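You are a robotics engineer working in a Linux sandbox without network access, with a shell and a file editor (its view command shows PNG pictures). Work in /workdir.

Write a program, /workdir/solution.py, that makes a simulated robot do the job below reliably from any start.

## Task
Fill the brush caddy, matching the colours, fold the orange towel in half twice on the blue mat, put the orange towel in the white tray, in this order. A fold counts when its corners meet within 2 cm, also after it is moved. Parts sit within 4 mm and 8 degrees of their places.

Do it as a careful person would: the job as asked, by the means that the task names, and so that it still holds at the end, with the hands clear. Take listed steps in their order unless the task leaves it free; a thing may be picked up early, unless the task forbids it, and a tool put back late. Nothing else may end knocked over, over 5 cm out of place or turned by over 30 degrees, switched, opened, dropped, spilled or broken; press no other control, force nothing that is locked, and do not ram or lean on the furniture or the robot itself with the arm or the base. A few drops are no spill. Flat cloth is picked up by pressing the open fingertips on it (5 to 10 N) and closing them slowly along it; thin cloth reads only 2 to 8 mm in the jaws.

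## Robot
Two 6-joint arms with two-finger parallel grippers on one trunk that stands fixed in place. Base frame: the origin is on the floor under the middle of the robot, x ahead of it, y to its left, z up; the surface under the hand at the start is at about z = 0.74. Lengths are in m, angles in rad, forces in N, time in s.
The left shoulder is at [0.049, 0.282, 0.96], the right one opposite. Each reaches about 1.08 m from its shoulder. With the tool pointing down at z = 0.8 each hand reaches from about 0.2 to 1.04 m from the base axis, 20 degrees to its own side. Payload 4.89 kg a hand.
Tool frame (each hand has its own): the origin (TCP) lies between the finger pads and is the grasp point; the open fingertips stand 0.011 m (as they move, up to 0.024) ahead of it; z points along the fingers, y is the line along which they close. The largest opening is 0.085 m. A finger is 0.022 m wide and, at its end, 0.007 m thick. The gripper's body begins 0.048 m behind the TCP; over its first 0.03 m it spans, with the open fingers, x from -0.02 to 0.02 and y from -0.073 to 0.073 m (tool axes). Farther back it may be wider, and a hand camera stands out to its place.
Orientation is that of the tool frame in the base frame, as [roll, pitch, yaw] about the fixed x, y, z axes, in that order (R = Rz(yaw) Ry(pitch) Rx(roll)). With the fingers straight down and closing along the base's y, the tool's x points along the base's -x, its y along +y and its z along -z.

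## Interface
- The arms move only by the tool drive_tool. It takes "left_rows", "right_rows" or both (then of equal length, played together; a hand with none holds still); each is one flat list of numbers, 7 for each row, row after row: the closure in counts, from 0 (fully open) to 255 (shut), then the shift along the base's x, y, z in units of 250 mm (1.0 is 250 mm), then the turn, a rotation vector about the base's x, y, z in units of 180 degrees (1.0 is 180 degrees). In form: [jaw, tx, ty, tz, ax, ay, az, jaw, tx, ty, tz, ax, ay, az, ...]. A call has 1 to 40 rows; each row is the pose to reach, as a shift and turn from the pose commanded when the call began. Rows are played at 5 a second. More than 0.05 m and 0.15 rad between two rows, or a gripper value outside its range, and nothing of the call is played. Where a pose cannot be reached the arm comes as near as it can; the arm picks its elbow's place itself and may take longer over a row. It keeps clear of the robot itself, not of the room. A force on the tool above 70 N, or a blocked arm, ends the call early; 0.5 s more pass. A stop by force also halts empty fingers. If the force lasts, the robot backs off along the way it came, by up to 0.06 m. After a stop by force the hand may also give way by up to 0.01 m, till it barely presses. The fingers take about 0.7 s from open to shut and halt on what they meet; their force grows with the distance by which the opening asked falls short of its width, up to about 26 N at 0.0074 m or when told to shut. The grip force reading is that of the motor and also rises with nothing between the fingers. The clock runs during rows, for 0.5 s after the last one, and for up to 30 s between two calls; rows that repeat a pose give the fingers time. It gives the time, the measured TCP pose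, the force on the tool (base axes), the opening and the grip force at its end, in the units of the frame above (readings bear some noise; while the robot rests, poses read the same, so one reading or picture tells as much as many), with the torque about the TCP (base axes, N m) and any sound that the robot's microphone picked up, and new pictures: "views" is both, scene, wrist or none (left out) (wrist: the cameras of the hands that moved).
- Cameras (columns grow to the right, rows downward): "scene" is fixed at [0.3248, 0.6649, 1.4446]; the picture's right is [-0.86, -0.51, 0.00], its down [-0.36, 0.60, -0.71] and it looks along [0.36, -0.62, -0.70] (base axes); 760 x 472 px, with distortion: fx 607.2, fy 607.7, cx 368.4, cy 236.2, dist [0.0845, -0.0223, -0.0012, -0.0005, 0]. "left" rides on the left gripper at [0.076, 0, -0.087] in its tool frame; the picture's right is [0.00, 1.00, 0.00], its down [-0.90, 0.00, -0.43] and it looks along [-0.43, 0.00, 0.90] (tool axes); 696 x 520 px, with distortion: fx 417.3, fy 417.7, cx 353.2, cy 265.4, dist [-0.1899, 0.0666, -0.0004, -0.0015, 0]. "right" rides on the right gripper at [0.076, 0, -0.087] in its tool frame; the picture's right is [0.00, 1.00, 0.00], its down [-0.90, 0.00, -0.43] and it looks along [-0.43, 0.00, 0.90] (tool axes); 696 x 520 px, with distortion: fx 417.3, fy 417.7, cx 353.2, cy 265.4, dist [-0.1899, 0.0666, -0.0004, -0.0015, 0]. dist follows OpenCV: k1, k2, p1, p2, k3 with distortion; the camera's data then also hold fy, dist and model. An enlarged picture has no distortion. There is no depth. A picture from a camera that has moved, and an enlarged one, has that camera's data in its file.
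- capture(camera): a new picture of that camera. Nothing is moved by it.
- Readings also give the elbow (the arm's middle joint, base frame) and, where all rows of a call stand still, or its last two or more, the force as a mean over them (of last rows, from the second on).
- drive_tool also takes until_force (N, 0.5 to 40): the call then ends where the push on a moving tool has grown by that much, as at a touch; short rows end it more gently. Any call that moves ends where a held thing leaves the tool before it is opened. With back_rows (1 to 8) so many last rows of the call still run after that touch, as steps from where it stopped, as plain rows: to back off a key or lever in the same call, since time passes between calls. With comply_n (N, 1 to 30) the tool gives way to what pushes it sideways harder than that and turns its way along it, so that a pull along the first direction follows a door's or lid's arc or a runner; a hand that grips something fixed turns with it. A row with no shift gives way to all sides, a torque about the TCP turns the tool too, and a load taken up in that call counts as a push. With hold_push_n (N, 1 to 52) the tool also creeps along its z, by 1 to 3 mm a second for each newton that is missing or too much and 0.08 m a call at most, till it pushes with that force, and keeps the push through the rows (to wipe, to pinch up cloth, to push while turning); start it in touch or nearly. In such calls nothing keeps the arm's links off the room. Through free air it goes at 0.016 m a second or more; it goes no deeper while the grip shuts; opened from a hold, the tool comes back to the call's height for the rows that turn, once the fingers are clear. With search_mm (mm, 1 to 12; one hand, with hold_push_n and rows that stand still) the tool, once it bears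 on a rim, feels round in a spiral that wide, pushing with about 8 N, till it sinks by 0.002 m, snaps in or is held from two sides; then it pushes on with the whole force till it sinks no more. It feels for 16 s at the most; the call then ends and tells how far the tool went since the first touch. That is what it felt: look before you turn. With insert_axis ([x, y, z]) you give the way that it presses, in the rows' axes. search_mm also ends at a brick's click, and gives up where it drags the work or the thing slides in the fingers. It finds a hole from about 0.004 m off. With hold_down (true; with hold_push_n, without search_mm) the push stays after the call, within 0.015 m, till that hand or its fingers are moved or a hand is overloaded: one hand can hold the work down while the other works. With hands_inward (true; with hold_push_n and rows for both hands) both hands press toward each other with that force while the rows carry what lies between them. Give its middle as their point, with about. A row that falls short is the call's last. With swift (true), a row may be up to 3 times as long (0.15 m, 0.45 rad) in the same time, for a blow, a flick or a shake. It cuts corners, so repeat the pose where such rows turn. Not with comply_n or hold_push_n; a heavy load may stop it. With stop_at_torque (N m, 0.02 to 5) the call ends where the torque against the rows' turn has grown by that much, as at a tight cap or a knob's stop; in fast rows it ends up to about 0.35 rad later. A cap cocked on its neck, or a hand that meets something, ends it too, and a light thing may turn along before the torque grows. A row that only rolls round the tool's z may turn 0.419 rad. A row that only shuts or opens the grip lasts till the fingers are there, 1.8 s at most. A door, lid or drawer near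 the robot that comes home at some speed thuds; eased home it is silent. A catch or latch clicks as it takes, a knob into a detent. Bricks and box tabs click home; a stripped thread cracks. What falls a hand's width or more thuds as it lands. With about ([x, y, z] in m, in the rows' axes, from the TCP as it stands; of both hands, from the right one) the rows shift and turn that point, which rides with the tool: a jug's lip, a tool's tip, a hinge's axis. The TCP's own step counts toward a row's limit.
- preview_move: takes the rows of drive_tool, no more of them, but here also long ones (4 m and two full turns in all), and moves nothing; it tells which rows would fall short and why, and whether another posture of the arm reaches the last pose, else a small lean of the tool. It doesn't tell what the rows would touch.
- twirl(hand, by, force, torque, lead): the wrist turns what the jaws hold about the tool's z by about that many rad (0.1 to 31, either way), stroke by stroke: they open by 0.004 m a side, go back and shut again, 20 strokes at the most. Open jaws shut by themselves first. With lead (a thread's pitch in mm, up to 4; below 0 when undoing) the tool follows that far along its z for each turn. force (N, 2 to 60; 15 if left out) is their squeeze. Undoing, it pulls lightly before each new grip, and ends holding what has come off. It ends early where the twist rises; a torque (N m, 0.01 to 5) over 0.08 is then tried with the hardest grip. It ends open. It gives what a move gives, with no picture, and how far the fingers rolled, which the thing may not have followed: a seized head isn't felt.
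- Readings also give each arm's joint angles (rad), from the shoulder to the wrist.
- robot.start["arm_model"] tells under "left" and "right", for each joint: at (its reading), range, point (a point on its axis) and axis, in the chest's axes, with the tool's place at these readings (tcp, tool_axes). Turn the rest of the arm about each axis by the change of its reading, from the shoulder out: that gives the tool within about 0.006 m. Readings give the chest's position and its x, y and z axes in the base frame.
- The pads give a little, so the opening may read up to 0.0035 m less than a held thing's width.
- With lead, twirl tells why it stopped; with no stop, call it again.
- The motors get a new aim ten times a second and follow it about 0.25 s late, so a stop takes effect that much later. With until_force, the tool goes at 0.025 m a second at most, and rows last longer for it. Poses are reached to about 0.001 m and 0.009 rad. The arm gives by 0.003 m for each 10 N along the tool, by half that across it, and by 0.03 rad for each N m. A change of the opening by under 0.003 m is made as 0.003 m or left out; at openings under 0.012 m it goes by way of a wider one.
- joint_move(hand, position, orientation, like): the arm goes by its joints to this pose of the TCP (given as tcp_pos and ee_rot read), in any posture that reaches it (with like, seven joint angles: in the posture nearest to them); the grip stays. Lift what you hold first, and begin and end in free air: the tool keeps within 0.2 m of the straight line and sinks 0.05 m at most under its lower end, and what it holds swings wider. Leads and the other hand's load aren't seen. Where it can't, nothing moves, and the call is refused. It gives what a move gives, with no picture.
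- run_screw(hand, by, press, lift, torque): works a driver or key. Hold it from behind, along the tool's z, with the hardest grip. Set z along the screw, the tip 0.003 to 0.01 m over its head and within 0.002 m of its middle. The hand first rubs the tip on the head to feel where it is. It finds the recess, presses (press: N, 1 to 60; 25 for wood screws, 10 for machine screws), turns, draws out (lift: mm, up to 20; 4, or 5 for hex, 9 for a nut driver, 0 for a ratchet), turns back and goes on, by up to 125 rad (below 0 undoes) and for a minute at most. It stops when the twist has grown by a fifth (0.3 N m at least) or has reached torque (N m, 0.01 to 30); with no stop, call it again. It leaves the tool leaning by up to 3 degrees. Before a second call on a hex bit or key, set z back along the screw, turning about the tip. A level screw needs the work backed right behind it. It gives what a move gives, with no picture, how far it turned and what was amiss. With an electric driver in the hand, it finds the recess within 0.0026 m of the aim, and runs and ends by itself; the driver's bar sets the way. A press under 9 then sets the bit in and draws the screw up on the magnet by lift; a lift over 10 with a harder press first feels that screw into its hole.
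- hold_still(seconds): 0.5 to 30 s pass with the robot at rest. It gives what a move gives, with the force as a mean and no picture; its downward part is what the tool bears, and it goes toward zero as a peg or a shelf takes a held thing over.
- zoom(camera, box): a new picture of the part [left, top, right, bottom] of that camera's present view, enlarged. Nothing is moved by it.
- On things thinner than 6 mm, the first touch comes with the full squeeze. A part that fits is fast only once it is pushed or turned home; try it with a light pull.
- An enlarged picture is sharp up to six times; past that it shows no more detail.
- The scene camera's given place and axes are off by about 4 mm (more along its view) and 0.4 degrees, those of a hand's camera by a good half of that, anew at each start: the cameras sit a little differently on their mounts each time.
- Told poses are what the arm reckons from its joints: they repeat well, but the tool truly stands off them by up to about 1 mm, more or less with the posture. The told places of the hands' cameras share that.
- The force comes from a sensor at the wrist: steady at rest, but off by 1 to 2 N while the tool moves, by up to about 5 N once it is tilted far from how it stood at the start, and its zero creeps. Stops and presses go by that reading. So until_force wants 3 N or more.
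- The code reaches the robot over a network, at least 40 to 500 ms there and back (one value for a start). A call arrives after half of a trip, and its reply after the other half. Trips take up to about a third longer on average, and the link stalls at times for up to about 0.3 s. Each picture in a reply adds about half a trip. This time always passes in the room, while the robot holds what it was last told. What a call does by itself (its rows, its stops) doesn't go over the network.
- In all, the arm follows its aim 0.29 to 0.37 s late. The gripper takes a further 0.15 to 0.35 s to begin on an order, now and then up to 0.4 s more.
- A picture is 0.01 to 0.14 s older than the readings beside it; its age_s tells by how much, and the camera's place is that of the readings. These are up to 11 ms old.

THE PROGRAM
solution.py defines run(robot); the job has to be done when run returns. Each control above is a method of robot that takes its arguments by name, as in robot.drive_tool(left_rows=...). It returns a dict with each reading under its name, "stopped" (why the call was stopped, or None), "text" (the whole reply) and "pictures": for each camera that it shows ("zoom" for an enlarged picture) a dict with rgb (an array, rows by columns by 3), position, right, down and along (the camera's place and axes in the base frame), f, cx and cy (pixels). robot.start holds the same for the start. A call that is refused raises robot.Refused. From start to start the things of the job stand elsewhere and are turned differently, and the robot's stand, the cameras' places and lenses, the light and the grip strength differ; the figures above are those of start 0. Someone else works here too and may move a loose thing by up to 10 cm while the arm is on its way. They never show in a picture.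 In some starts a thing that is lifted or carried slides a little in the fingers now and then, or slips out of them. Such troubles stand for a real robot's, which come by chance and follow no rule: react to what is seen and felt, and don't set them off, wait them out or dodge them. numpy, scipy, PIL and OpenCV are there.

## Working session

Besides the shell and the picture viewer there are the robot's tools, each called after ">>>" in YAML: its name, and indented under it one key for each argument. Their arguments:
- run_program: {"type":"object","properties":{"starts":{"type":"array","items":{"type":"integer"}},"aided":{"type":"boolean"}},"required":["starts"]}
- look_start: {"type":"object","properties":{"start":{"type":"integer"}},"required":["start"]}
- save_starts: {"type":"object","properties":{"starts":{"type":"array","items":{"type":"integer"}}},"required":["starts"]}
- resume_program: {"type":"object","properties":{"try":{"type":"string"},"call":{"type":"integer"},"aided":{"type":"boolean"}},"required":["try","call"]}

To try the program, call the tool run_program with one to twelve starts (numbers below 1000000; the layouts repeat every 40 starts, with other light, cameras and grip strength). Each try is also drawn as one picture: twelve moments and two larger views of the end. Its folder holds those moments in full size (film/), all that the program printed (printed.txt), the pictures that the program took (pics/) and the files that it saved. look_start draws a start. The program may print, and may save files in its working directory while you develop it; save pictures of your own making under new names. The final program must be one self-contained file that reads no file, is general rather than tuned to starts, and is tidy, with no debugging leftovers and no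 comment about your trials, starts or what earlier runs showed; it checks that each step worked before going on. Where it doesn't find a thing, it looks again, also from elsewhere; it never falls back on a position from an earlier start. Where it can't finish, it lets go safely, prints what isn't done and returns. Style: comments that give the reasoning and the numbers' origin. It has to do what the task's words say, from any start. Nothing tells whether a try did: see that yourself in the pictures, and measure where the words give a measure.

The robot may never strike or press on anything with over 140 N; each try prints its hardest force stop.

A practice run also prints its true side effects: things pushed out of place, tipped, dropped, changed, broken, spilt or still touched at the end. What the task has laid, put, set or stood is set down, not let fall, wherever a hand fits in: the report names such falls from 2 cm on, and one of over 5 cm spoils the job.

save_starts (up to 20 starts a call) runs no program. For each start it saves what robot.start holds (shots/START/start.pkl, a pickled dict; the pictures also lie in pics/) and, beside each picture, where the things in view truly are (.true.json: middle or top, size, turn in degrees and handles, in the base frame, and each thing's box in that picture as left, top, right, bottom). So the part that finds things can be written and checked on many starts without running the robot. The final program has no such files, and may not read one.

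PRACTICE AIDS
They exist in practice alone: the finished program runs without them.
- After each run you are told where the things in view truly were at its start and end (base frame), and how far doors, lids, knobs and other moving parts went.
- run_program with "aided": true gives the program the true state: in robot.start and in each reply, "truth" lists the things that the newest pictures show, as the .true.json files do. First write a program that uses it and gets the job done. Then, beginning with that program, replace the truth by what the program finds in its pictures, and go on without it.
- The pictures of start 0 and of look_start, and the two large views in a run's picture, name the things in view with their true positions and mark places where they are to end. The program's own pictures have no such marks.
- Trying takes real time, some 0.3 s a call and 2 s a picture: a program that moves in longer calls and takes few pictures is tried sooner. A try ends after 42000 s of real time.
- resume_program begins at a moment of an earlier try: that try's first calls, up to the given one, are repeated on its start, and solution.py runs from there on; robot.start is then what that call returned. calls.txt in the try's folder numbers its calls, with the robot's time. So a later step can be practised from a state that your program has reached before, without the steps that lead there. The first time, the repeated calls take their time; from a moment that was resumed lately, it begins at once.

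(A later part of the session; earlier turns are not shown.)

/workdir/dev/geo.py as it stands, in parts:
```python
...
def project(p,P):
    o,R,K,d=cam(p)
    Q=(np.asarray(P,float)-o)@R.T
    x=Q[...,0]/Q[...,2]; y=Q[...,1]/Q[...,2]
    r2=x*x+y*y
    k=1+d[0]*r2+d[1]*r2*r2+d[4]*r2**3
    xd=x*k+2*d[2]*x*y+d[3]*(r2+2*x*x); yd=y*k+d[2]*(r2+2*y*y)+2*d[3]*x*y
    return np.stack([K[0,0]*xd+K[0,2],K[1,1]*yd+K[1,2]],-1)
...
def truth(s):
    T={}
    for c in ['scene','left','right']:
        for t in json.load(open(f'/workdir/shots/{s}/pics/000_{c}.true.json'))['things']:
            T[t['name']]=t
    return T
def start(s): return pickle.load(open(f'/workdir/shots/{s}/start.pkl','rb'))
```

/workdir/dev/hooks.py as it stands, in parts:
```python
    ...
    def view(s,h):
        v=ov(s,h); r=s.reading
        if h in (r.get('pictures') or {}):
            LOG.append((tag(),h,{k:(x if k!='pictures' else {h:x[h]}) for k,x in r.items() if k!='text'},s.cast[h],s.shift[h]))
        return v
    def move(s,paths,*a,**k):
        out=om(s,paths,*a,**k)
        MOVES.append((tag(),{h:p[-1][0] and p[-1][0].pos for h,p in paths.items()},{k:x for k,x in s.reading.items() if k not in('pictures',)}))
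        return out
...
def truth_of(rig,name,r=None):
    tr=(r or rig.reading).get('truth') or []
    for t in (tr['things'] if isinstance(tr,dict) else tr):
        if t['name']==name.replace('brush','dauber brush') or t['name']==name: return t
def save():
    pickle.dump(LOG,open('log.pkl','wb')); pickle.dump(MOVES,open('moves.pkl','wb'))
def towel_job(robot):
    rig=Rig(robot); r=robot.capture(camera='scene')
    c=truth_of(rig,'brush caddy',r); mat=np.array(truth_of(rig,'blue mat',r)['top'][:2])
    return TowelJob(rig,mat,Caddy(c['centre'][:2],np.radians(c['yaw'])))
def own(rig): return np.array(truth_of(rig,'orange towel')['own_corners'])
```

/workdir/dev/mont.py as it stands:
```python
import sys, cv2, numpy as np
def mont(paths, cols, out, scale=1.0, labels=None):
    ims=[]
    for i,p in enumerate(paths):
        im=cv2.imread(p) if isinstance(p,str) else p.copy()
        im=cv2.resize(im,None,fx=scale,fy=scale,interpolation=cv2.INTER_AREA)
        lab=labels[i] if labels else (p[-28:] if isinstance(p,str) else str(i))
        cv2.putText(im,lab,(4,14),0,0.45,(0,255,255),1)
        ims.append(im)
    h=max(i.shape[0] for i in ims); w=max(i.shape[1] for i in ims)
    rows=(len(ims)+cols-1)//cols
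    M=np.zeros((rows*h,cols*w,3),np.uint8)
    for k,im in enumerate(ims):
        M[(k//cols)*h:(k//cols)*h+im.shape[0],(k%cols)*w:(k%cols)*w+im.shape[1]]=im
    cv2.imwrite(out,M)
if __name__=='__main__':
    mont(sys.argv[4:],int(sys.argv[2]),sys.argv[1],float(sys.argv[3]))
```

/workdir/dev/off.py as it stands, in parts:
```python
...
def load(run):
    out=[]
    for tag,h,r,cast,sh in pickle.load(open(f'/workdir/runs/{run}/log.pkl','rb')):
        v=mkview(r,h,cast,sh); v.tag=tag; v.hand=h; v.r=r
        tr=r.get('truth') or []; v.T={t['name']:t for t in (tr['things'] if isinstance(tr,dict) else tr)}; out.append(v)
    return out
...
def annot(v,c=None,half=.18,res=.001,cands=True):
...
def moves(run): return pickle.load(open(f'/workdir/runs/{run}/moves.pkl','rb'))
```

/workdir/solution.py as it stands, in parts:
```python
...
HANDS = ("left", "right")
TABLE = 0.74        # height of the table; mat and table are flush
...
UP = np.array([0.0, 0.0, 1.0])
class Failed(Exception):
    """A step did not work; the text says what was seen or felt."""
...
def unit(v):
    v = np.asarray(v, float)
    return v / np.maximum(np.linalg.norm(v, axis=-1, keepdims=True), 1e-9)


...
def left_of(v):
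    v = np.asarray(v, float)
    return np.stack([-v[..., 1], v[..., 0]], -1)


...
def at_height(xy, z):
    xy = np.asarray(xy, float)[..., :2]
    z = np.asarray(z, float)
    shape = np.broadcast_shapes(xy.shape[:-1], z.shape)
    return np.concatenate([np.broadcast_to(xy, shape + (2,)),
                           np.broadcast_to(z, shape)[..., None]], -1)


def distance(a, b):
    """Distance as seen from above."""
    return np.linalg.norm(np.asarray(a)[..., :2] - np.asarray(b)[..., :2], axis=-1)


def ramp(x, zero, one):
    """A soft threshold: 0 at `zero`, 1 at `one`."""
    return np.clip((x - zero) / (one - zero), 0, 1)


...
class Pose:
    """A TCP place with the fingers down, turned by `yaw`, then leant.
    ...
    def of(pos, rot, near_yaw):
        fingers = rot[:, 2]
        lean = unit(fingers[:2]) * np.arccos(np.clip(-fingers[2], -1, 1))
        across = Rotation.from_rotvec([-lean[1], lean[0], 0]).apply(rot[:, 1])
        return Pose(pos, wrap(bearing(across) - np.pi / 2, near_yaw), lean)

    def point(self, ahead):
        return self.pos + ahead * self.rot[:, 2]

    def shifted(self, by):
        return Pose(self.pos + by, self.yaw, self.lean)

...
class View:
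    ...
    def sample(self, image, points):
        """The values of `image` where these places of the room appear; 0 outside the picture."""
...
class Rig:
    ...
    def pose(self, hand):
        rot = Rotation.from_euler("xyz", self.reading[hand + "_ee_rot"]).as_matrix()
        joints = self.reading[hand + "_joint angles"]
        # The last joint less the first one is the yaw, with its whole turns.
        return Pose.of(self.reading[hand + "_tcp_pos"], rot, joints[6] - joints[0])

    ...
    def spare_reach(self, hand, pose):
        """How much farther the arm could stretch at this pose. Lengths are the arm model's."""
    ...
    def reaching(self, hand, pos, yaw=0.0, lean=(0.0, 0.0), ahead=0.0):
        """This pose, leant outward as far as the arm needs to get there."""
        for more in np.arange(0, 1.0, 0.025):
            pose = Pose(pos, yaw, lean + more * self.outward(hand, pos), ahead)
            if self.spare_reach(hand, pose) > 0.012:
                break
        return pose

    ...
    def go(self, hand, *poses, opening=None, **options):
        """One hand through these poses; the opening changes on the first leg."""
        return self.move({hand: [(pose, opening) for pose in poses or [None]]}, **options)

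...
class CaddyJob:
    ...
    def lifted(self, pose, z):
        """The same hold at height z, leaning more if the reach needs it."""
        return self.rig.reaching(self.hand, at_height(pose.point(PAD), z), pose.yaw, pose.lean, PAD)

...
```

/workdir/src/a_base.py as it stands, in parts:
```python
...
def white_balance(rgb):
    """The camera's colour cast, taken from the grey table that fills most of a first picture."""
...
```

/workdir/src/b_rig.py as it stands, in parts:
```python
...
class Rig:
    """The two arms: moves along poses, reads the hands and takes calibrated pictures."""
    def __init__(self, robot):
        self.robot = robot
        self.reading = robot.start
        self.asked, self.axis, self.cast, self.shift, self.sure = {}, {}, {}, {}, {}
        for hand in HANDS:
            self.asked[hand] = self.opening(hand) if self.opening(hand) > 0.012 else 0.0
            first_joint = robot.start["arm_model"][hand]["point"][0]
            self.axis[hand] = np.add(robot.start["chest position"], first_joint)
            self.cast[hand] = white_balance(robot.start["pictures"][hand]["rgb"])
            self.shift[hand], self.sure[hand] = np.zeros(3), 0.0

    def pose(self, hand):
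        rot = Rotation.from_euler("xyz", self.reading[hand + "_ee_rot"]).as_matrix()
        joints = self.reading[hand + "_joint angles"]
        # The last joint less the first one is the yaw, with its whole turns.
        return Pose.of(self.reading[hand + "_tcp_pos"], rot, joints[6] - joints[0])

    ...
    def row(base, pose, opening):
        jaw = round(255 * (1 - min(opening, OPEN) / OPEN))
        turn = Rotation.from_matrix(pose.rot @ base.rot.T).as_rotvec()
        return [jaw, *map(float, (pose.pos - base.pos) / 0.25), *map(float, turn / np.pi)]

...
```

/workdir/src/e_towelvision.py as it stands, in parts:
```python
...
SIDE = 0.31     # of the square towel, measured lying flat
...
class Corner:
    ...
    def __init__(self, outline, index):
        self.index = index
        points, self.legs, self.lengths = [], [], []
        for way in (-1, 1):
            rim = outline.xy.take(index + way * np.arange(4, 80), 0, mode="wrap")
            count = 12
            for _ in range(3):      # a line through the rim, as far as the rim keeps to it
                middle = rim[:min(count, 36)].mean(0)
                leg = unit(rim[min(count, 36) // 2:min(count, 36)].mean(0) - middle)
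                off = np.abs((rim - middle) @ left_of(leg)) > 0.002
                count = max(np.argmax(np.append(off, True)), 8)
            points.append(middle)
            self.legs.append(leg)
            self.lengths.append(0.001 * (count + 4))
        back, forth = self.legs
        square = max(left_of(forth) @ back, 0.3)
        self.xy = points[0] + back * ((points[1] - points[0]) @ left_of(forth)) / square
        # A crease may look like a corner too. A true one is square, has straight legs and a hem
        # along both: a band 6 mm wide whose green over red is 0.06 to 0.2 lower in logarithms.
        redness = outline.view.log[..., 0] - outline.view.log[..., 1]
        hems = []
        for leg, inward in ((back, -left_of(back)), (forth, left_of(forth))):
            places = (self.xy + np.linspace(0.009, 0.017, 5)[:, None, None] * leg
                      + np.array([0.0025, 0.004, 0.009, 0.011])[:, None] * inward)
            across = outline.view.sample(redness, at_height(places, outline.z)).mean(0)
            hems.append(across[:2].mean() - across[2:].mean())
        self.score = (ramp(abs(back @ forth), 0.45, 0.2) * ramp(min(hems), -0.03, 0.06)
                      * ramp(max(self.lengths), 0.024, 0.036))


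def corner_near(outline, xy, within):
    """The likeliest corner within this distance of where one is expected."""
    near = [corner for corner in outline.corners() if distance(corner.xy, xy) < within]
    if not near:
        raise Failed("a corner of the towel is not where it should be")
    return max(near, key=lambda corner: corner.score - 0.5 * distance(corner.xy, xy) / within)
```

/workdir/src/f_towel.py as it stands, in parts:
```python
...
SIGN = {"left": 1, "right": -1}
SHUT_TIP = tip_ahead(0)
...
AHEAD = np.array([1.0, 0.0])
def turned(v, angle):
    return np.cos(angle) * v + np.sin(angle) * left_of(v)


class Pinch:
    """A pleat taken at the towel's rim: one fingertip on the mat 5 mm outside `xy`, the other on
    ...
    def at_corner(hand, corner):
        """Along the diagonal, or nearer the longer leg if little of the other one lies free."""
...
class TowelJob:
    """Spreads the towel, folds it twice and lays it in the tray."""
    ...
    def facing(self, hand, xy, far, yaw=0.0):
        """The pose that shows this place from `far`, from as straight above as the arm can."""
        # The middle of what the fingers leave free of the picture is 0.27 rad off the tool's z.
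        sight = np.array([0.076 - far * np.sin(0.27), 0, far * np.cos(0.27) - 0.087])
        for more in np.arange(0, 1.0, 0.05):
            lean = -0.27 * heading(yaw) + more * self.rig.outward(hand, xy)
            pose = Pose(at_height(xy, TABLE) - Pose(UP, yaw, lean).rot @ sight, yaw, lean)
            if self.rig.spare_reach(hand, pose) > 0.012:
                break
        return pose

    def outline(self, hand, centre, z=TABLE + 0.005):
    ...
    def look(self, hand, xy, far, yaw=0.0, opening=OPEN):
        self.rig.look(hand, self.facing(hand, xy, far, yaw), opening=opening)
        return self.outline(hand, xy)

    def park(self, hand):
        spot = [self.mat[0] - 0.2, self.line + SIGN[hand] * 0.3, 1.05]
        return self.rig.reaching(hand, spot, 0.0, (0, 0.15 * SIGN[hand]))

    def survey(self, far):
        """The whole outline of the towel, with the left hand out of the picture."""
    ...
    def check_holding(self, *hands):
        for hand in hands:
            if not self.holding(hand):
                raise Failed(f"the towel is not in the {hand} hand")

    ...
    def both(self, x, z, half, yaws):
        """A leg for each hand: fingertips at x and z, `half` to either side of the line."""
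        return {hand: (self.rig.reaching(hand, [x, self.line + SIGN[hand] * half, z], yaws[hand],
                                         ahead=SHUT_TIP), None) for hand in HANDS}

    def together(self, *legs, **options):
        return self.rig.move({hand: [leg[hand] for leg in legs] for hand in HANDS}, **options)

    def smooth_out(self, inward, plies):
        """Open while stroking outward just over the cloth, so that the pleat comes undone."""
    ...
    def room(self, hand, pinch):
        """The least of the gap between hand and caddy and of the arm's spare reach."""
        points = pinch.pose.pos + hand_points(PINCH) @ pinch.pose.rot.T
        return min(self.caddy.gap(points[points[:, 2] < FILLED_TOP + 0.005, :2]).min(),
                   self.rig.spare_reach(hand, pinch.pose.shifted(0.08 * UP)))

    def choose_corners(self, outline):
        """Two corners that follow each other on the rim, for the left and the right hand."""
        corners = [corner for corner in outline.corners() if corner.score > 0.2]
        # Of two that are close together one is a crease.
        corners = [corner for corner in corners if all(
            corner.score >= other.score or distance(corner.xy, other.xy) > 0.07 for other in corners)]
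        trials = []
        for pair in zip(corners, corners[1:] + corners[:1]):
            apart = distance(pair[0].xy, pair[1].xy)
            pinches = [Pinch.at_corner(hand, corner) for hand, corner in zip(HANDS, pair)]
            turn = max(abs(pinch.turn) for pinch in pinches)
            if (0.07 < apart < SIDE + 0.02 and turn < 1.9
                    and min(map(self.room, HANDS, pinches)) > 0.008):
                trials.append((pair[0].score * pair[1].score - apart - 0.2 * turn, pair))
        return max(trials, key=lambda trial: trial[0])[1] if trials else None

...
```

View /workdir/view/a.png

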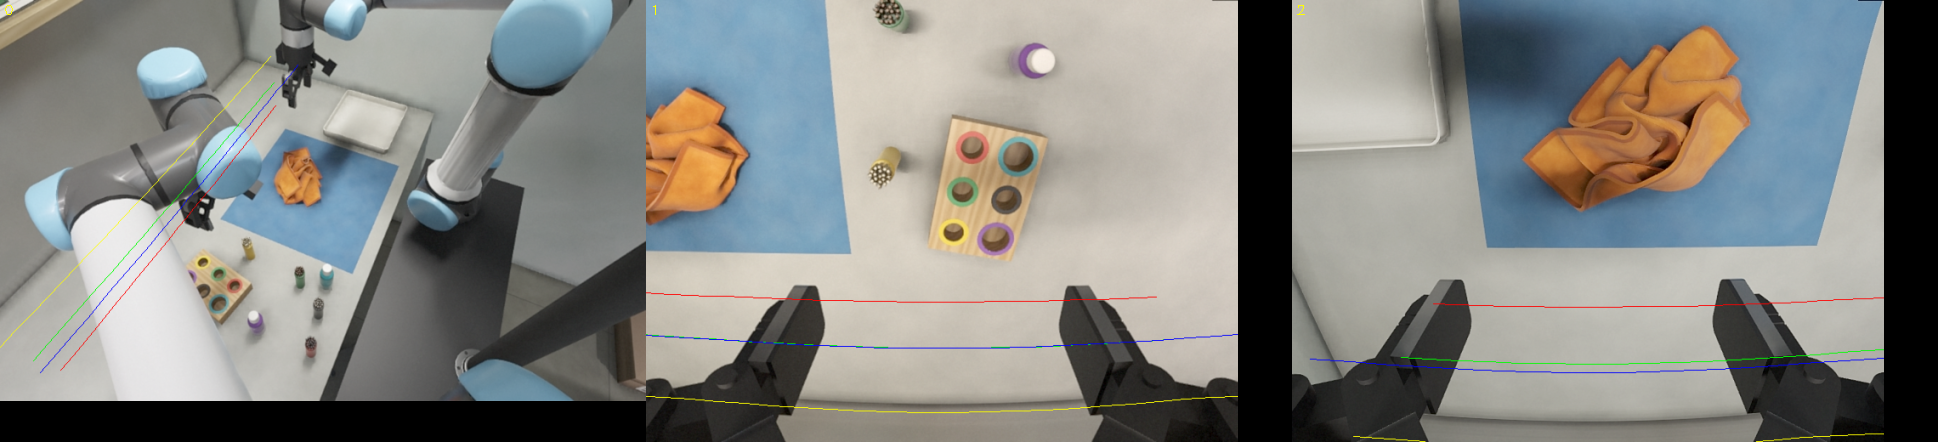

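```bash
cd /workdir && cat > dev/s13.py <<'E'
exec(open('/workdir/dev/off.py').read())
import geo
# fit the shelf's front edge: line along y at (dx,z) that best separates wood (beyond) from the rest
data=[]
for s in range(40):
    S=start(s); m=np.array(truth(s)['blue mat']['top'][:2]); p=S['pictures']['scene']
    rgb=(p['rgb']/white_balance(p['rgb'])).astype('f4'); h=cv2.cvtColor(cv2.GaussianBlur(rgb,(0,0),1),cv2.COLOR_RGB2HSV)
    data.append((p,m,((abs(h[...,0]-38)<12)&(h[...,1]>.22)).astype('f4')))
best=[]
for dx in np.arange(.1,.7,.01):
    for z in np.arange(1.0,1.65,.01):
        t=0
        for p,m,w in data:
            ys=np.linspace(m[1]-.3,m[1]+.6,25)
            for d,sg in ((.012,1),(-.012,-1)):
                P=np.stack([0*ys+m[0]+dx+d,ys,0*ys+z],-1); uv=geo.project(p,P)
                ok=(uv[:,0]>0)&(uv[:,0]<w.shape[1]-1)&(uv[:,1]>0)&(uv[:,1]<w.shape[0]-1)&((P-p['position'])@p['along']>.15)
                t+=sg*w[uv[ok,1].astype(int),uv[ok,0].astype(int)].sum()
        best.append((t,round(dx,2),round(z,2)))
print(sorted(best)[::-1][:8])
E
python3 dev/s13.py
```

```text
[(np.float32(107.0), np.float64(0.32), np.float64(1.33)), (np.float32(107.0), np.float64(0.3), np.float64(1.34)), (np.float32(102.0), np.float64(0.31), np.float64(1.34)), (np.float32(101.0), np.float64(0.25), np.float64(1.38)), (np.float32(95.0), np.float64(0.3), np.float64(1.35)), (np.float32(95.0), np.float64(0.24), np.float64(1.39)), (np.float32(89.0), np.float64(0.33), np.float64(1.32)), (np.float32(89.0), np.float64(0.24), np.float64(1.4))]
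```

```bash
cd /workdir && python3 - <<'E'
s=open('src/e_towelvision.py').read()
a=s.index('        # A crease may look like a corner too.'); b=s.index('def corner_near')
s=s[:a]+'''        # A crease may look like a corner too. A true one is square and has a hem along both legs.
        self.hem = min(hem_step(outline, self.xy, leg, way * left_of(leg), length)
                       for leg, way, length in zip(self.legs, (-1, 1), self.lengths))
        self.score = (ramp(abs(back @ forth), 0.5, 0.25) * ramp(self.hem, 0.01, 0.12)
                      * ramp(max(self.lengths), 0.024, 0.036))


def hem_step(outline, corner, leg, inward, length):
    """How plainly a hem runs along this leg: about 0.2 if one does, 0.03 at most if not.

    The hem is darker and redder than the cloth and ends sharply some 6 mm in, whereas the
    shading of a fold fades gradually.
    """
    places = (corner + np.linspace(0.011, np.clip(length - 0.003, 0.014, 0.03), 8)[:, None, None] * leg
              + 0.001 * np.arange(14)[:, None] * inward)
    tone = outline.view.sample(outline.view.log, at_height(places, outline.z)).mean(0) @ [-1, 2, 0]
    return max(tone[mm + 2] - tone[mm - 2] - abs(tone[mm + 6] - tone[mm + 2])
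               - max(tone[mm - 2] - tone[mm - 4], 0) for mm in range(4, 8))


'''+s[b:]
open('src/e_towelvision.py','w').write(s)
s=open('src/f_towel.py').read()
s=s.replace('''            if self.rig.spare_reach(hand, pose) > 0.012:
                break
        return pose
''','''            # A shelf hangs over the far side of the table, from 0.25 m beyond the mat's middle.
            if (self.rig.spare_reach(hand, pose) > 0.012
                    and pose.point(-0.242)[0] < self.mat[0] + 0.16):
                break
        return pose
''')
a=s.index('    def choose_corners')
s=s[:a]+'''    def choose_pair(self, corners):
        """Two corners that follow each other on the rim, for the left and the right hand."""
        trials = [(-np.inf, None)]
        for pair in zip(corners, corners[1:] + corners[:1]):
            apart = distance(pair[0].xy, pair[1].xy)
            pinches = [Pinch.at_corner(hand, corner) for hand, corner in zip(HANDS, pair)]
            turn = max(abs(pinch.turn) for pinch in pinches)
            # One of them has to lie well open, to be still free when the other has been lifted.
            if (0.1 < apart < SIDE + 0.02 and turn < 1.9
                    and max(min(corner.lengths) for corner in pair) > 0.033
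                    and min(map(self.room, HANDS, pinches)) > 0.008):
                free = sum(min(*corner.lengths, 0.05) for corner in pair)
                trials.append((pair[0].score * pair[1].score + 20 * free - 0.2 * turn, pair))
        return max(trials, key=lambda trial: trial[0])[1]

    def aim(self, hand, corner, within=0.025):
        """Look at the corner again from close by, just before it is taken."""
        yaw = Pinch.at_corner(hand, corner).pose.yaw
        for _ in range(2):
            seen = corner_near(self.look(hand, corner.xy, 0.25, yaw), corner.xy, within)
            moved, corner, within = distance(seen.xy, corner.xy), seen, 0.025
            if moved < 0.03:
                break
        return Pinch.at_corner(hand, corner)

    def spread(self, pair):
        """Let the towel hang from two neighbouring corners and draw it flat onto the mat."""
        rig, x = self.rig, self.mat[0]
        corners = dict(zip(HANDS, pair))
        # The more covered corner is taken first, as lifting the other one might bury it.
        first, second = sorted(HANDS, key=lambda hand: min(*corners[hand].lengths, 0.04))
        rig.go(second, self.park(second))
        pinches = {first: self.aim(first, corners[first])}
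        self.pinch(pinches)
        between = corners[first].xy - corners[second].xy
        aside = at_height(corners[second].xy + unit(between) * np.clip(
            np.linalg.norm(between) - 0.03, 0.22, 0.25), TABLE + 0.09)
        rig.go(first, rig.reaching(first, aside, pinches[first].pose.yaw, ahead=SHUT_TIP), speed=0.1)
        pinches[second] = self.aim(second, corners[second], within=0.07)
        self.pinch({second: pinches[second]})
        yaws = {hand: pinch.pose.yaw + pinch.turn for hand, pinch in pinches.items()}
        self.together(self.both(x - 0.05, 0.95, 0.12, yaws), self.both(x - 0.02, 1.1, 0.12, yaws),
                      speed=0.15, rest=2)
        self.together(self.both(x - 0.02, 1.1, SIDE / 2 - 0.008, yaws), speed=0.015, until_force=3)
        self.check_holding(*HANDS)
        half = distance(*(rig.pose(hand).point(SHUT_TIP) for hand in HANDS)) / 2 - 0.003
        self.together(self.both(x + 0.1, 1.1, half, yaws), speed=0.15, rest=3)
        self.together(*(self.both(x + ahead, z, half, yaws) for ahead, z in (
            (0.1, 1.045), (-0.12, 0.785), (-0.17, TABLE + 0.01))), speed=0.12)
        self.smooth_out({hand: turned(pinch.inward, pinch.turn)
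                         for hand, pinch in pinches.items()}, 1)
        self.middle = np.array([x - 0.05, self.line])

    def loosen(self, corners):
        """Let the towel hang from one corner and draw it out, to bring other corners to light."""
        rig, x = self.rig, self.mat[0]
        hand, corner = max(
            ((hand, corner) for corner in corners for hand in HANDS
             if self.room(hand, Pinch.at_corner(hand, corner)) > 0.008),
            key=lambda choice: choice[1].score + 10 * min(*choice[1].lengths, 0.05)
            + 0.1 * (choice[0] == "right"))
        rig.move({each: [(self.park(each), None)] for each in HANDS if each != hand})
        pinch = self.aim(hand, corner)
        self.pinch({hand: pinch})
        yaw = SIGN[hand] * np.pi / 2
        rig.go(hand, rig.pose(hand).shifted(0.15 * UP), speed=0.15)
        way = [rig.reaching(hand, [x + ahead, self.line, z], yaw, ahead=SHUT_TIP) for ahead, z in (
            (0.0, 1.19), (0.12, 1.19), (0.12, 1.13), (-0.14, 0.8), (-0.17, TABLE + 0.01))]
        rig.go(hand, *way[:2], speed=0.15, rest=3)
        rig.go(hand, *way[2:], speed=0.12)
        self.smooth_out({hand: AHEAD}, 1)
        self.middle = np.array([x, self.line])

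    def lay_flat(self):
        """Spread the towel till it lies flat. Gives its corners."""
        for _ in range(8):
            outline = self.survey(0.47)
            if outline.area < 0.6 * SIDE ** 2:
                outline = self.survey(0.38)
            corners = [corner for corner in outline.corners() if corner.score > 0.2]
            sides = [distance(a.xy, b.xy) for a, b in zip(corners, corners[1:] + corners[:1])]
            if (len(corners) == 4 and np.abs(np.subtract(sides, SIDE)).max() < 0.02
                    and outline.area > 0.92 * SIDE ** 2):
                return corners
            pair = self.choose_pair(corners)
            if pair:
                self.spread(pair)
            else:
                self.loosen(corners)
        raise Failed("the towel doesn't come to lie flat")
'''
open('src/f_towel.py','w').write(s)
E
cat > dev/tail3.py <<'E'
_cp=TowelJob.choose_pair; N=[0]
def cp(s,corners):
    oc=own(s.rig); pair=_cp(s,corners); N[0]+=1
    nm=lambda c:'%d%s'%(distance(oc,c.xy).argmin(),'' if distance(oc,c.xy).min()<.012 else '?')
    if FORCE and N[0]==1: pair=None
    print('open',truth_of(s.rig,'orange towel')['lies_open'],[nm(c)+' %.1f'%c.score for c in corners],'->',pair and [nm(c) for c in pair])
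    if N[0]>3: raise Failed('enough')
    return pair
TowelJob.choose_pair=cp
def run(robot):
    global FORCE
    job=towel_job(robot); rig=job.rig; FORCE=job.mat[0]<.55
    try:
        C=job.lay_flat(); print('flat',truth_of(rig,'orange towel')['lies_open'])
    except Failed as e: print('FAILED',e)
    finally: save()
E
cat src/*.py dev/hooks.py dev/tail3.py > solution.py
```

```text
(no output)
```

>>> run_program:
  starts: [11,16,18,5]
  aided: true

```text
start 11: the program ran to its end; ended at 81 s after 39 calls; force stops 0; side effects: wj towel is still touched; picture: runs/022_start11/film.png
truly, at the start (base frame, m): brush caddy middle [0.644, -0.057, 0.758], turned -92.0 degrees; red dauber brush middle [0.762, -0.047, 0.784], turned -76.0 degrees; green dauber brush middle [0.549, -0.017, 0.784], turned 162.0 degrees; yellow dauber brush middle [0.483, -0.036, 0.784], turned 123.0 degrees; black dauber brush middle [0.425, 0.015, 0.784], turned -81.0 degrees; teal bottle middle [0.48, -0.108, 0.79], turned 13.0 degrees; purple bottle middle [0.411, -0.113, 0.79], turned 130.0 degrees; orange towel middle [0.657, -0.364, 0.761], its own corners [[0.581, -0.29, 0.743], [0.593, -0.407, 0.743], [0.685, -0.491, 0.744], [0.615, -0.305, 0.784]], 27% lying open; blue mat top [0.595, -0.38, 0.74], turned 90.0 degrees; tray top [0.555, -0.73, 0.744], turned -90.0 degrees; white tray middle [0.555, -0.73, 0.755], turned -90.0 degrees
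truly, at the end (base frame, m): brush caddy middle [0.644, -0.057, 0.758], turned -92.0 degrees; red dauber brush middle [0.762, -0.047, 0.784], turned -76.0 degrees; green dauber brush middle [0.549, -0.017, 0.784], turned 162.0 degrees; yellow dauber brush middle [0.483, -0.036, 0.784], turned 123.0 degrees; black dauber brush middle [0.425, 0.015, 0.784], turned -81.0 degrees; teal bottle middle [0.48, -0.108, 0.79], turned 13.0 degrees; purple bottle middle [0.411, -0.113, 0.79], turned 130.0 degrees; orange towel middle [0.52, -0.434, 0.76], its own corners [[0.731, -0.481, 0.743], [0.516, -0.409, 0.742], [0.357, -0.429, 0.865], [0.523, -0.513, 0.743]], 40% lying open; blue mat top [0.595, -0.38, 0.74], turned 90.0 degrees; tray top [0.555, -0.73, 0.744], turned -90.0 degrees; white tray middle [0.555, -0.73, 0.755], turned -90.0 degrees
open 0.27 ['1 1.0', '2 1.0', '0 1.0'] -> None
open 0.39 ['3 1.0', '0? 0.3', '0 1.0', '2 1.0'] -> ['2', '3']
FAILED the towel is not in the right hand

start 16: the program ran to its end; ended at 57 s after 28 calls; force stops 0; side effects: none; picture: runs/022_start16/film.png
truly, at the start (base frame, m): brush caddy middle [0.829, 0.141, 0.758], turned -81.0 degrees; red dauber brush middle [0.624, 0.354, 0.784], turned 154.0 degrees; green dauber brush middle [0.711, 0.254, 0.784], turned 159.0 degrees; yellow dauber brush middle [0.697, 0.153, 0.784], turned 42.0 degrees; black dauber brush middle [0.68, 0.338, 0.784], turned -162.0 degrees; teal bottle middle [0.614, 0.223, 0.79], turned -31.0 degrees; purple bottle middle [0.568, 0.163, 0.79], turned -85.0 degrees; orange towel middle [0.845, -0.115, 0.759], its own corners [[0.796, -0.014, 0.743], [0.762, -0.122, 0.743], [0.825, -0.258, 0.743], [0.844, -0.037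, 0.775]], 32% lying open; blue mat top [0.745, -0.08, 0.74], turned 90.0 degrees; tray top [0.705, -0.43, 0.744], turned -90.0 degrees; white tray middle [0.705, -0.43, 0.755], turned -90.0 degrees
truly, at the end (base frame, m): brush caddy middle [0.829, 0.141, 0.758], turned -81.0 degrees; green dauber brush middle [0.711, 0.254, 0.784], turned 159.0 degrees; yellow dauber brush middle [0.697, 0.153, 0.784], turned 42.0 degrees; black dauber brush middle [0.68, 0.338, 0.784], turned -162.0 degrees; teal bottle middle [0.614, 0.223, 0.79], turned -31.0 degrees; purple bottle middle [0.568, 0.163, 0.79], turned -85.0 degrees; orange towel middle [0.712, -0.121, 0.743], its own corners [[0.878, 0.03, 0.743], [0.565, 0.044, 0.743], [0.546, -0.265, 0.743], [0.856, -0.286, 0.743]], 100% lying open; blue mat top [0.745, -0.08, 0.74], turned 90.0 degrees; tray top [0.705, -0.43, 0.744], turned -90.0 degrees
open 0.32 ['1 1.0', '2 1.0', '0 0.8'] -> ['1', '2']
flat 1.0

start 18: the program ran to its end; ended at 89 s after 40 calls; force stops 0; side effects: wj towel is still touched; picture: runs/022_start18/film.png
truly, at the start (base frame, m): brush caddy middle [0.551, 0.066, 0.758], turned -11.0 degrees; red dauber brush middle [0.253, 0.104, 0.784], turned -151.0 degrees; green dauber brush middle [0.349, -0.036, 0.784], turned 87.0 degrees; yellow dauber brush middle [0.509, -0.052, 0.784], turned 176.0 degrees; black dauber brush middle [0.273, 0.017, 0.784], turned 76.0 degrees; teal bottle middle [0.288, -0.065, 0.79], turned 22.0 degrees; purple bottle middle [0.392, 0.109, 0.79], turned 157.0 degrees; orange towel middle [0.511, -0.35, 0.761], its own corners [[0.439, -0.264, 0.743], [0.442, -0.385, 0.743], [0.545, -0.486, 0.743], [0.47, -0.297,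 0.789]], 27% lying open; blue mat top [0.445, -0.33, 0.74], turned 90.0 degrees; tray top [0.405, -0.68, 0.744], turned -90.0 degrees; white tray middle [0.405, -0.68, 0.755], turned -90.0 degrees
truly, at the end (base frame, m): brush caddy middle [0.551, 0.066, 0.758], turned -11.0 degrees; red dauber brush middle [0.253, 0.104, 0.784], turned -151.0 degrees; teal bottle middle [0.288, -0.065, 0.79], turned 22.0 degrees; purple bottle middle [0.392, 0.109, 0.79], turned 157.0 degrees; orange towel middle [0.495, -0.37, 0.76], its own corners [[0.612, -0.415, 0.743], [0.507, -0.287, 0.836], [0.34, -0.29, 0.743], [0.497, -0.452, 0.743]], 43% lying open; blue mat top [0.445, -0.33, 0.74], turned 90.0 degrees; tray top [0.405, -0.68, 0.744], turned -90.0 degrees; white tray middle [0.405, -0.68, 0.755], turned -90.0 degrees
open 0.27 ['1 1.0', '2 1.0', '3? 0.3', '0 1.0'] -> None
open 0.4 ['3? 0.2', '1 1.0', '2 1.0'] -> ['1', '2']
FAILED the towel is not in the right hand

start 5: the program ran to its end; ended at 66 s after 34 calls; force stops 0; side effects: none; picture: runs/022_start5/film.png
truly, at the start (base frame, m): brush caddy middle [0.619, 0.237, 0.758], turned 161.0 degrees; red dauber brush middle [0.337, 0.174, 0.784], turned 90.0 degrees; green dauber brush middle [0.332, 0.395, 0.784], turned 32.0 degrees; yellow dauber brush middle [0.317, 0.294, 0.784], turned -145.0 degrees; black dauber brush middle [0.37, 0.295, 0.784], turned 169.0 degrees; teal bottle middle [0.471, 0.207, 0.79], turned 152.0 degrees; purple bottle middle [0.48, 0.282, 0.79], turned 33.0 degrees; orange towel middle [0.509, -0.048, 0.759], its own corners [[0.408, 0.007, 0.743], [0.447, -0.106, 0.743], [0.57, -0.175, 0.743], [0.481, -0.026, 0.786]], 34% lying open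; blue mat top [0.495, -0.08, 0.74], turned 90.0 degrees; tray top [0.455, -0.43, 0.744], turned -90.0 degrees
truly, at the end (base frame, m): brush caddy middle [0.619, 0.237, 0.758], turned 161.0 degrees; red dauber brush middle [0.337, 0.174, 0.784], turned 90.0 degrees; green dauber brush middle [0.332, 0.395, 0.784], turned 32.0 degrees; yellow dauber brush middle [0.317, 0.294, 0.784], turned -145.0 degrees; black dauber brush middle [0.37, 0.295, 0.784], turned 169.0 degrees; teal bottle middle [0.471, 0.207, 0.79], turned 152.0 degrees; purple bottle middle [0.48, 0.282, 0.79], turned 33.0 degrees; orange towel middle [0.502, -0.123, 0.757], its own corners [[0.629, -0.144, 0.743], [0.454, -0.078, 0.743], [0.296, -0.13, 0.743], [0.524, -0.209, 0.743]], 39% lying open; blue mat top [0.495, -0.08, 0.74], turned 90.0 degrees; tray top [0.455, -0.43, 0.744], turned -90.0 degrees; white tray middle [0.455, -0.43, 0.755], turned -90.0 degrees
open 0.34 ['1 1.0', '2 1.0', '0 1.0'] -> None
open 0.39 ['2 1.0'] -> None
FAILED the towel is not in the right hand
```

```bash
cd /workdir && cat > dev/s9.py <<'E'
exec(open('/workdir/dev/off.py').read())
ims=[];lab=[]
for run in sys.argv[1:]:
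    V=[v for v in load(run) if v.tag.endswith('outline')]
    for v in V[-4:]: ims.append(annot(v,half=.22,res=.001)); lab.append(f'{run} {v.tag[-22:]} {v.hand}')
    for tag,goal,r in moves(run)[-6:]:
        h=list(goal)[0]; print(tag[-20:],h,goal[h],np.array(r[h+'_tcp_pos']),r[h+'_grip_width'],r[h+'_contact_force'],r['stopped'])
mont(ims,4,'view/a.png',.9,lab)
E
python3 dev/s9.py 022_start11 022_start18 022_start5
```

```text
aim right [ 0.5733 -0.5075  0.8859] [ 0.5729 -0.5083  0.8863] 0.0851 [0.0, 0.1, 0.4] None
ay_flat/spread/pinch right [ 0.5161 -0.496   0.789 ] [ 0.5245 -0.4975  0.8501] 0.0505 [0.0, -0.6, 0.6] None
ay_flat/spread/pinch right [ 0.5161 -0.496   0.766 ] [ 0.5248 -0.4975  0.8465] 0.0505 [-0.3, -0.2, 0.5] None
ay_flat/spread/pinch right None [ 0.5245 -0.4977  0.8454] 0.0505 [-0.2, 0.1, 0.6] None
ay_flat/spread/pinch right [ 0.5199 -0.4866  0.8454] [ 0.524  -0.4965  0.8454] 0.041 [0.0, 0.0, 0.6] None
ay_flat/spread/pinch right [ 0.524  -0.4965  0.8654] [ 0.5237 -0.4964  0.8474] 0.0 [-0.2, 0.0, 0.7] None
aim right [ 0.3214 -0.3372  0.8859] [ 0.2771 -0.4332  0.9192] 0.0853 [0.7, -0.4, 0.5] None
ay_flat/spread/pinch right [ 0.3542 -0.3015  0.789 ] [ 0.3537 -0.3012  0.7893] 0.0495 [0.0, 0.0, 0.3] None
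ay_flat/spread/pinch right [ 0.3542 -0.3015  0.766 ] [ 0.3537 -0.3038  0.7857] 0.0495 [0.2, -0.1, 0.2] None
ay_flat/spread/pinch right None [ 0.354  -0.3038  0.7795] 0.0495 [0.3, -0.3, 0.7] None
ay_flat/spread/pinch right [ 0.3638 -0.3108  0.7795] [ 0.3641 -0.3112  0.7772] 0.0 [-0.5, 0.0, 0.2] None
ay_flat/spread/pinch right [ 0.3641 -0.3112  0.7972] [ 0.3641 -0.3112  0.797 ] 0.0 [-0.4, 0.0, -0.7] None
aim right [ 0.2902 -0.1818  0.8859] [ 0.2899 -0.1812  0.8865] 0.0852 [0.3, 0.0, 0.0] None
ay_flat/loosen/pinch right [ 0.3135 -0.1303  0.789 ] [ 0.2954 -0.175   0.8782] 0.0581 [0.0, 0.3, -0.4] None
ay_flat/loosen/pinch right [ 0.3135 -0.1303  0.766 ] [ 0.2963 -0.178   0.8771] 0.0499 [-0.2, 0.6, -0.2] None
ay_flat/loosen/pinch right None [ 0.296  -0.1766  0.8711] 0.0499 [0.1, -0.1, -0.1] None
ay_flat/loosen/pinch right [ 0.308  -0.1773  0.8711] [ 0.3089 -0.1771  0.8691] 0.0 [-0.1, -0.2, 0.1] None
ay_flat/loosen/pinch right [ 0.3089 -0.1771  0.8891] [ 0.309  -0.1771  0.8889] 0.0 [0.1, 0.5, -0.1] None
```

View /workdir/view/a.png

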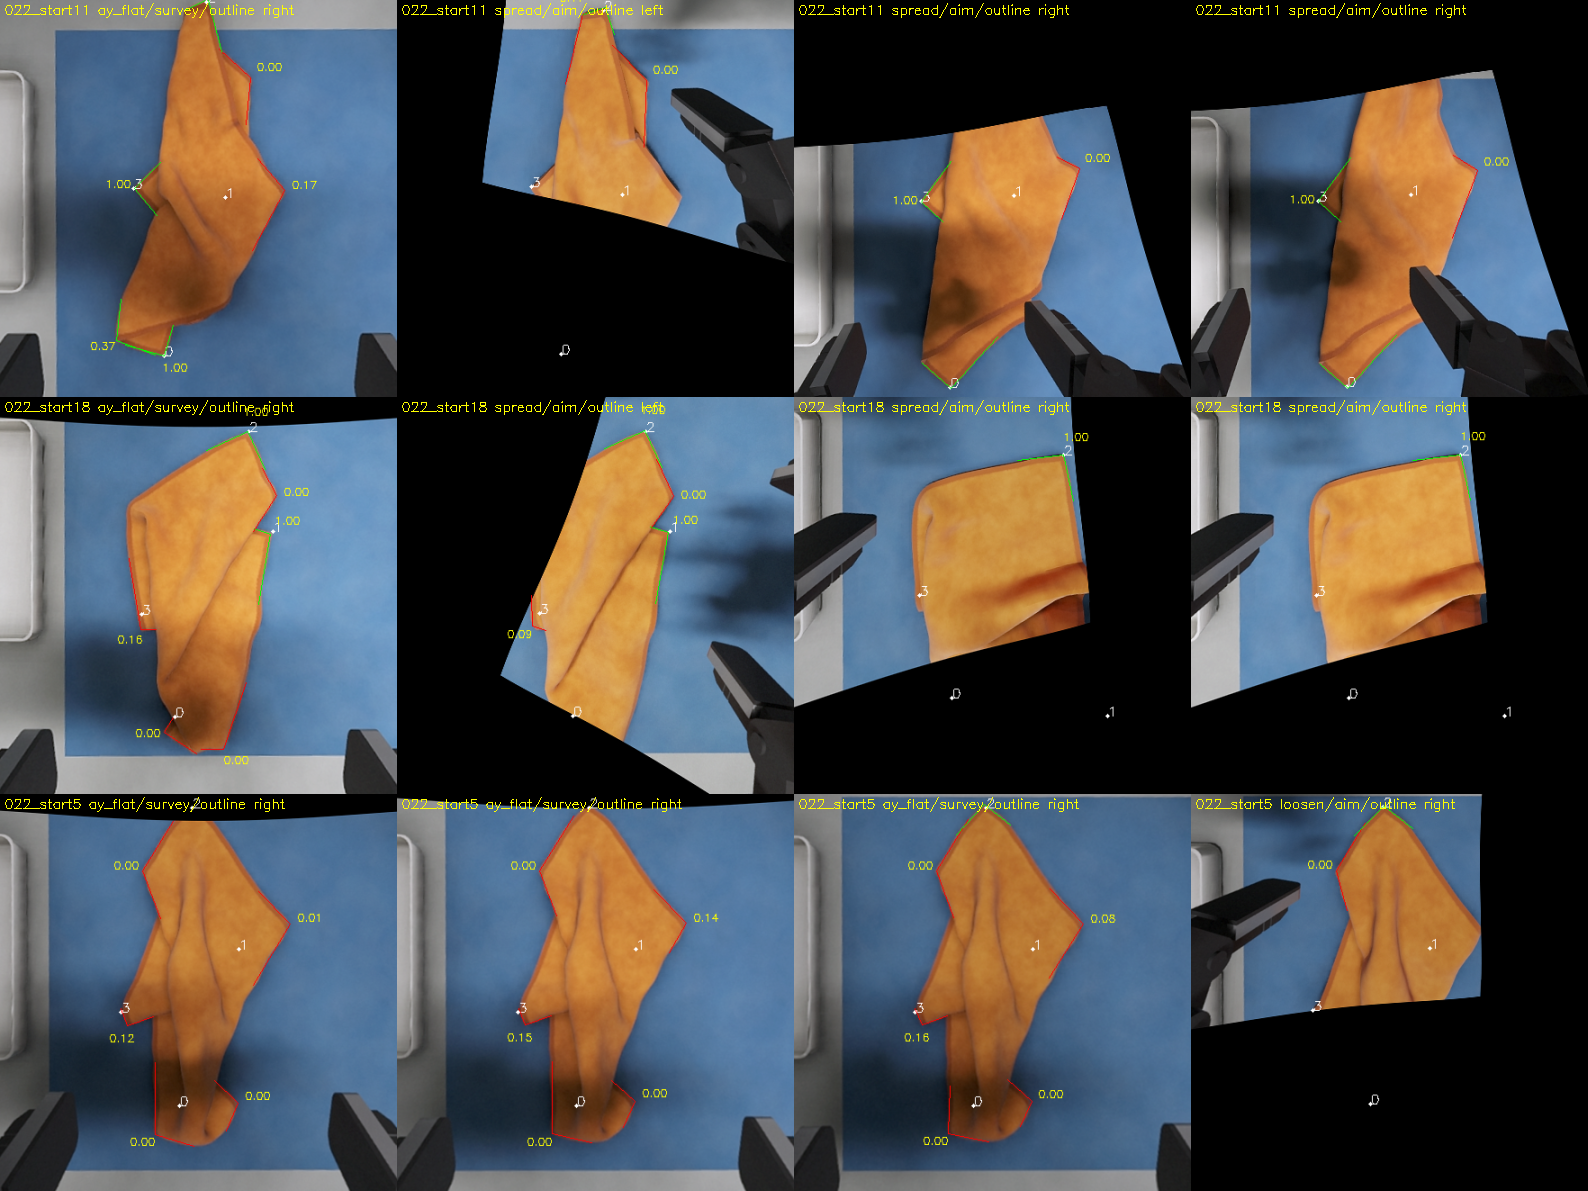

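```bash
cd /workdir && cat > dev/s14.py <<'E'
exec(open('/workdir/dev/off.py').read())
for run in sys.argv[1:]:
    print('==',run)
    for i,(tag,goal,r) in enumerate(moves(run)):
        for h,g in goal.items():
            if g is not None and np.linalg.norm(g-r[h+'_tcp_pos'])>.012 and not r['stopped']:
                t=r['text']; t=[l for l in t.split('\n') if ':' not in l[:24] and not l.startswith(('truth','{','['))]
                print(i,tag[-25:],h,g,np.array(r[h+'_tcp_pos']),np.array(r[h+'_joint angles']),' '.join(t)[:260])
E
python3 dev/s14.py 022_start11 022_start18 022_start5 022_start16 | cut -c1-420 | head -30
```

```text
== 022_start11
33 lay_flat/spread/pinch right [ 0.5161 -0.496   0.789 ] [ 0.5245 -0.4975  0.8501] [-0.457  0.211  0.     2.147  2.295  1.564 -0.812] right hand out of reach, approached as far as the arm can: row 3 (row 3: the arm would meet the other arm; short by 0.011 m and 0.052 rad) right joints allow a turn about the tool's z of: [3.84, -2.094]
34 lay_flat/spread/pinch right [ 0.5161 -0.496   0.766 ] [ 0.5248 -0.4975  0.8465] [-0.457  0.22   0.     2.149  2.304  1.566 -0.81 ] right hand out of reach, approached as far as the arm can: row 2 (row 2: the arm would meet the other arm; short by 0.003 m and 0.0 rad) right joints allow a turn about the tool's z of: [3.84, -2.094]
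37 lay_flat/spread/pinch right [ 0.524  -0.4965  0.8654] [ 0.5237 -0.4964  0.8474] [-0.456  0.216  0.     2.15   2.302  1.566 -0.81 ] right hand out of reach, approached as far as the arm can: row 1 (row 1: the arm would meet the other arm; short by 0.017 m and 0.0 rad) right joints allow a turn about the tool's z of: [3.84, -2.094]
== 022_start18
14 lay_flat/loosen right [ 0.275  -0.375   0.7745] [ 0.305  -0.3743  0.8252] [-0.38  -0.374  0.     2.772  2.4    1.573  1.189] right hand out of reach, approached as far as the arm can: row 22 (row 22: the arm would meet the robot's body; short by 0.02 m and 0.0 rad) right joints allow a turn about the tool's z of: [1.745, -4.189]
15 ay_flat/loosen/smooth_out right [ 0.235  -0.3743  0.8201] [ 0.3043 -0.3748  0.8251] [-0.386 -0.379  0.     2.773  2.396  1.573  1.185] right hand out of reach, approached as far as the arm can: row 1 (row 1: the arm would meet the robot's body; short by 0.01 m and 0.0 rad) right joints allow a turn about the tool's z of: [1.745, -4.189]
22 lay_flat/spread right [ 0.245 -0.675  1.05 ] [ 0.2788 -0.6403  1.0518] [-1.169 -0.564  0.     2.232  1.777  1.649 -1.18 ] right hand out of reach, approached as far as the arm can: row 9 (row 9: the arm would meet the other arm; short by 0.048 m and 0.035 rad) right joints allow a turn about the tool's z of: [4.189, -1.745]
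30 aim right [ 0.2768 -0.3809  0.8859] [ 0.2769 -0.433   0.9192] [-0.972 -0.885  0.     2.615  1.627  1.414  0.565] right hand out of reach, approached as far as the arm can: row 13 (row 13: the arm would meet the robot's body; short by 0.021 m and 0.14 rad) right joints allow a turn about the tool's z of: [0.0, -0.175]
31 aim right [ 0.3214 -0.3372  0.8859] [ 0.2771 -0.4332  0.9192] [-0.972 -0.883  0.     2.615  1.627  1.414  0.564] right hand out of reach, approached as far as the arm can: row 1 (row 1: the arm would meet the robot's body; short by 0.037 m and 0.14 rad) right joints allow a turn about the tool's z of: [0.0, -0.175]
33 lay_flat/spread/pinch right [ 0.3542 -0.3015  0.766 ] [ 0.3537 -0.3038  0.7857] [-0.049  0.058  0.     2.677  2.772  1.587  3.06 ] right hand out of reach, approached as far as the arm can: row 1 (row 1: joint 6 at its end (1 is at the shoulder); short by 0.001 m and 0.14 rad) right joints allow a turn about the tool's z of: [0.0, -6.109]
== 022_start5
24 lay_flat/loosen/pinch right [ 0.3135 -0.1303  0.789 ] [ 0.2954 -0.175   0.8782] [ 0.225 -0.302  0.     2.592  2.358  1.353  3.054] right hand out of reach, approached as far as the arm can: row 1 (row 1: joint 6 at its end (1 is at the shoulder); short by 0.002 m and 0.14 rad) right joints allow a turn about the tool's z of: [0.0, -6.109]
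25 lay_flat/loosen/pinch right [ 0.3135 -0.1303  0.766 ] [ 0.2963 -0.178   0.8771] [ 0.215 -0.304  0.     2.599  2.361  1.353  3.061] right hand out of reach, approached as far as the arm can: row 1 (row 1: joint 6 at its end (1 is at the shoulder); short by 0.004 m and 0.14 rad) right joints allow a turn about the tool's z of: [0.0, -6.109]
== 022_start16
```

```bash
cd /workdir && python3 - <<'E'
exec(open('/workdir/dev/off.py').read())
for run in ('022_start16',):
    for tag,goal,r in moves(run)[4:24:3]:
        for h in HANDS:
            j=r[h+'_joint angles']; p=Pose.of(r[h+'_tcp_pos'],Rotation.from_euler('xyz',r[h+'_ee_rot']).as_matrix(),0)
            print(h,round(p.yaw,2),round(j[0]-j[6],2),end=' | ')
        print()
print(start(0)['arm_model']['left']['range'])
s=open('src/b_rig.py').read()
s=s.replace("# The last joint less the first one is the yaw, with its whole turns.","# The first joint less the last one is about the yaw, with its whole turns.").replace("joints[6] - joints[0]","joints[0] - joints[6]")
open('src/b_rig.py','w').write(s)
E
cat > dev/tail4.py <<'E'
def preview(rig,paths):
    a={}
    for h,ps in paths.items():
        b=rig.pose(h); a[h+'_rows']=[n for p in ps for n in Rig.row(b,p,0.05)]
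    return rig.robot.preview_move(**a)
def run(robot):
    rig=Rig(robot)
    rig.move({'left':[(Pose([.5,.35,1.05]),None)],'right':[(Pose([.55,-.4,1.05]),None)]})
    r=preview(rig,{'right':[Pose([.55,-.4,.8]),Pose([.2,-.4,.8])]}); print({k:v for k,v in r.items()})
    print(preview(rig,{'right':[Pose([.55,-.4,.8])]})['text'])
    import re
    for h,ys in (('right',(-.65,-.58,-.5,-.42,-.35,-.25,-.15,-.05)),('left',(.1,0,-.1,-.2,-.3))):
      for yaw in ((0,-45,-90,-110) if h=='right' else (0,45,90,110)):
        out=[]
        for y in ys:
          for z in (.765,1.07):
            xs=np.arange(.42,.14,-.01); ps=[Pose([.5,y,z+.1],np.radians(yaw))]+[Pose([x,y,z],np.radians(yaw)) for x in xs]
            t=preview(rig,{h:ps})['text']; m=re.search(r'row (\d+)',t)
            out.append('%.2f'%xs[max(int(m.group(1))-2,0)]+('b' if 'body' in t else 'o' if 'other' in t else '?') if m else '-')
        print(h,yaw,*['%.2f:%s/%s'%(y,a,b) for y,a,b in zip(ys,out[::2],out[1::2])])
      rig.go('right',Pose([.45,-.7,1.05]))
E
cat src/*.py dev/tail4.py > solution.py
```

```text
left 0.0 -0.0 | right -0.01 -0.0 | 
left 0.63 -0.63 | right 0.0 0.01 | 
left 0.63 -0.63 | right 0.0 0.01 | 
left 0.62 -0.62 | right -0.45 -0.44 | 
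left 0.62 -0.62 | right -0.23 -0.23 | 
left 0.15 -0.15 | right -0.79 -0.79 | 
left 0.14 -0.15 | right -0.79 -0.79 | 
[[-2.96706, 2.96706], [-1.65806, 1.95477], [0.0, 0.0], [0.03491, 2.86234], [-1.15192, 4.76475], [-2.96706, 2.96706], [-3.05433, 3.05433]]
```

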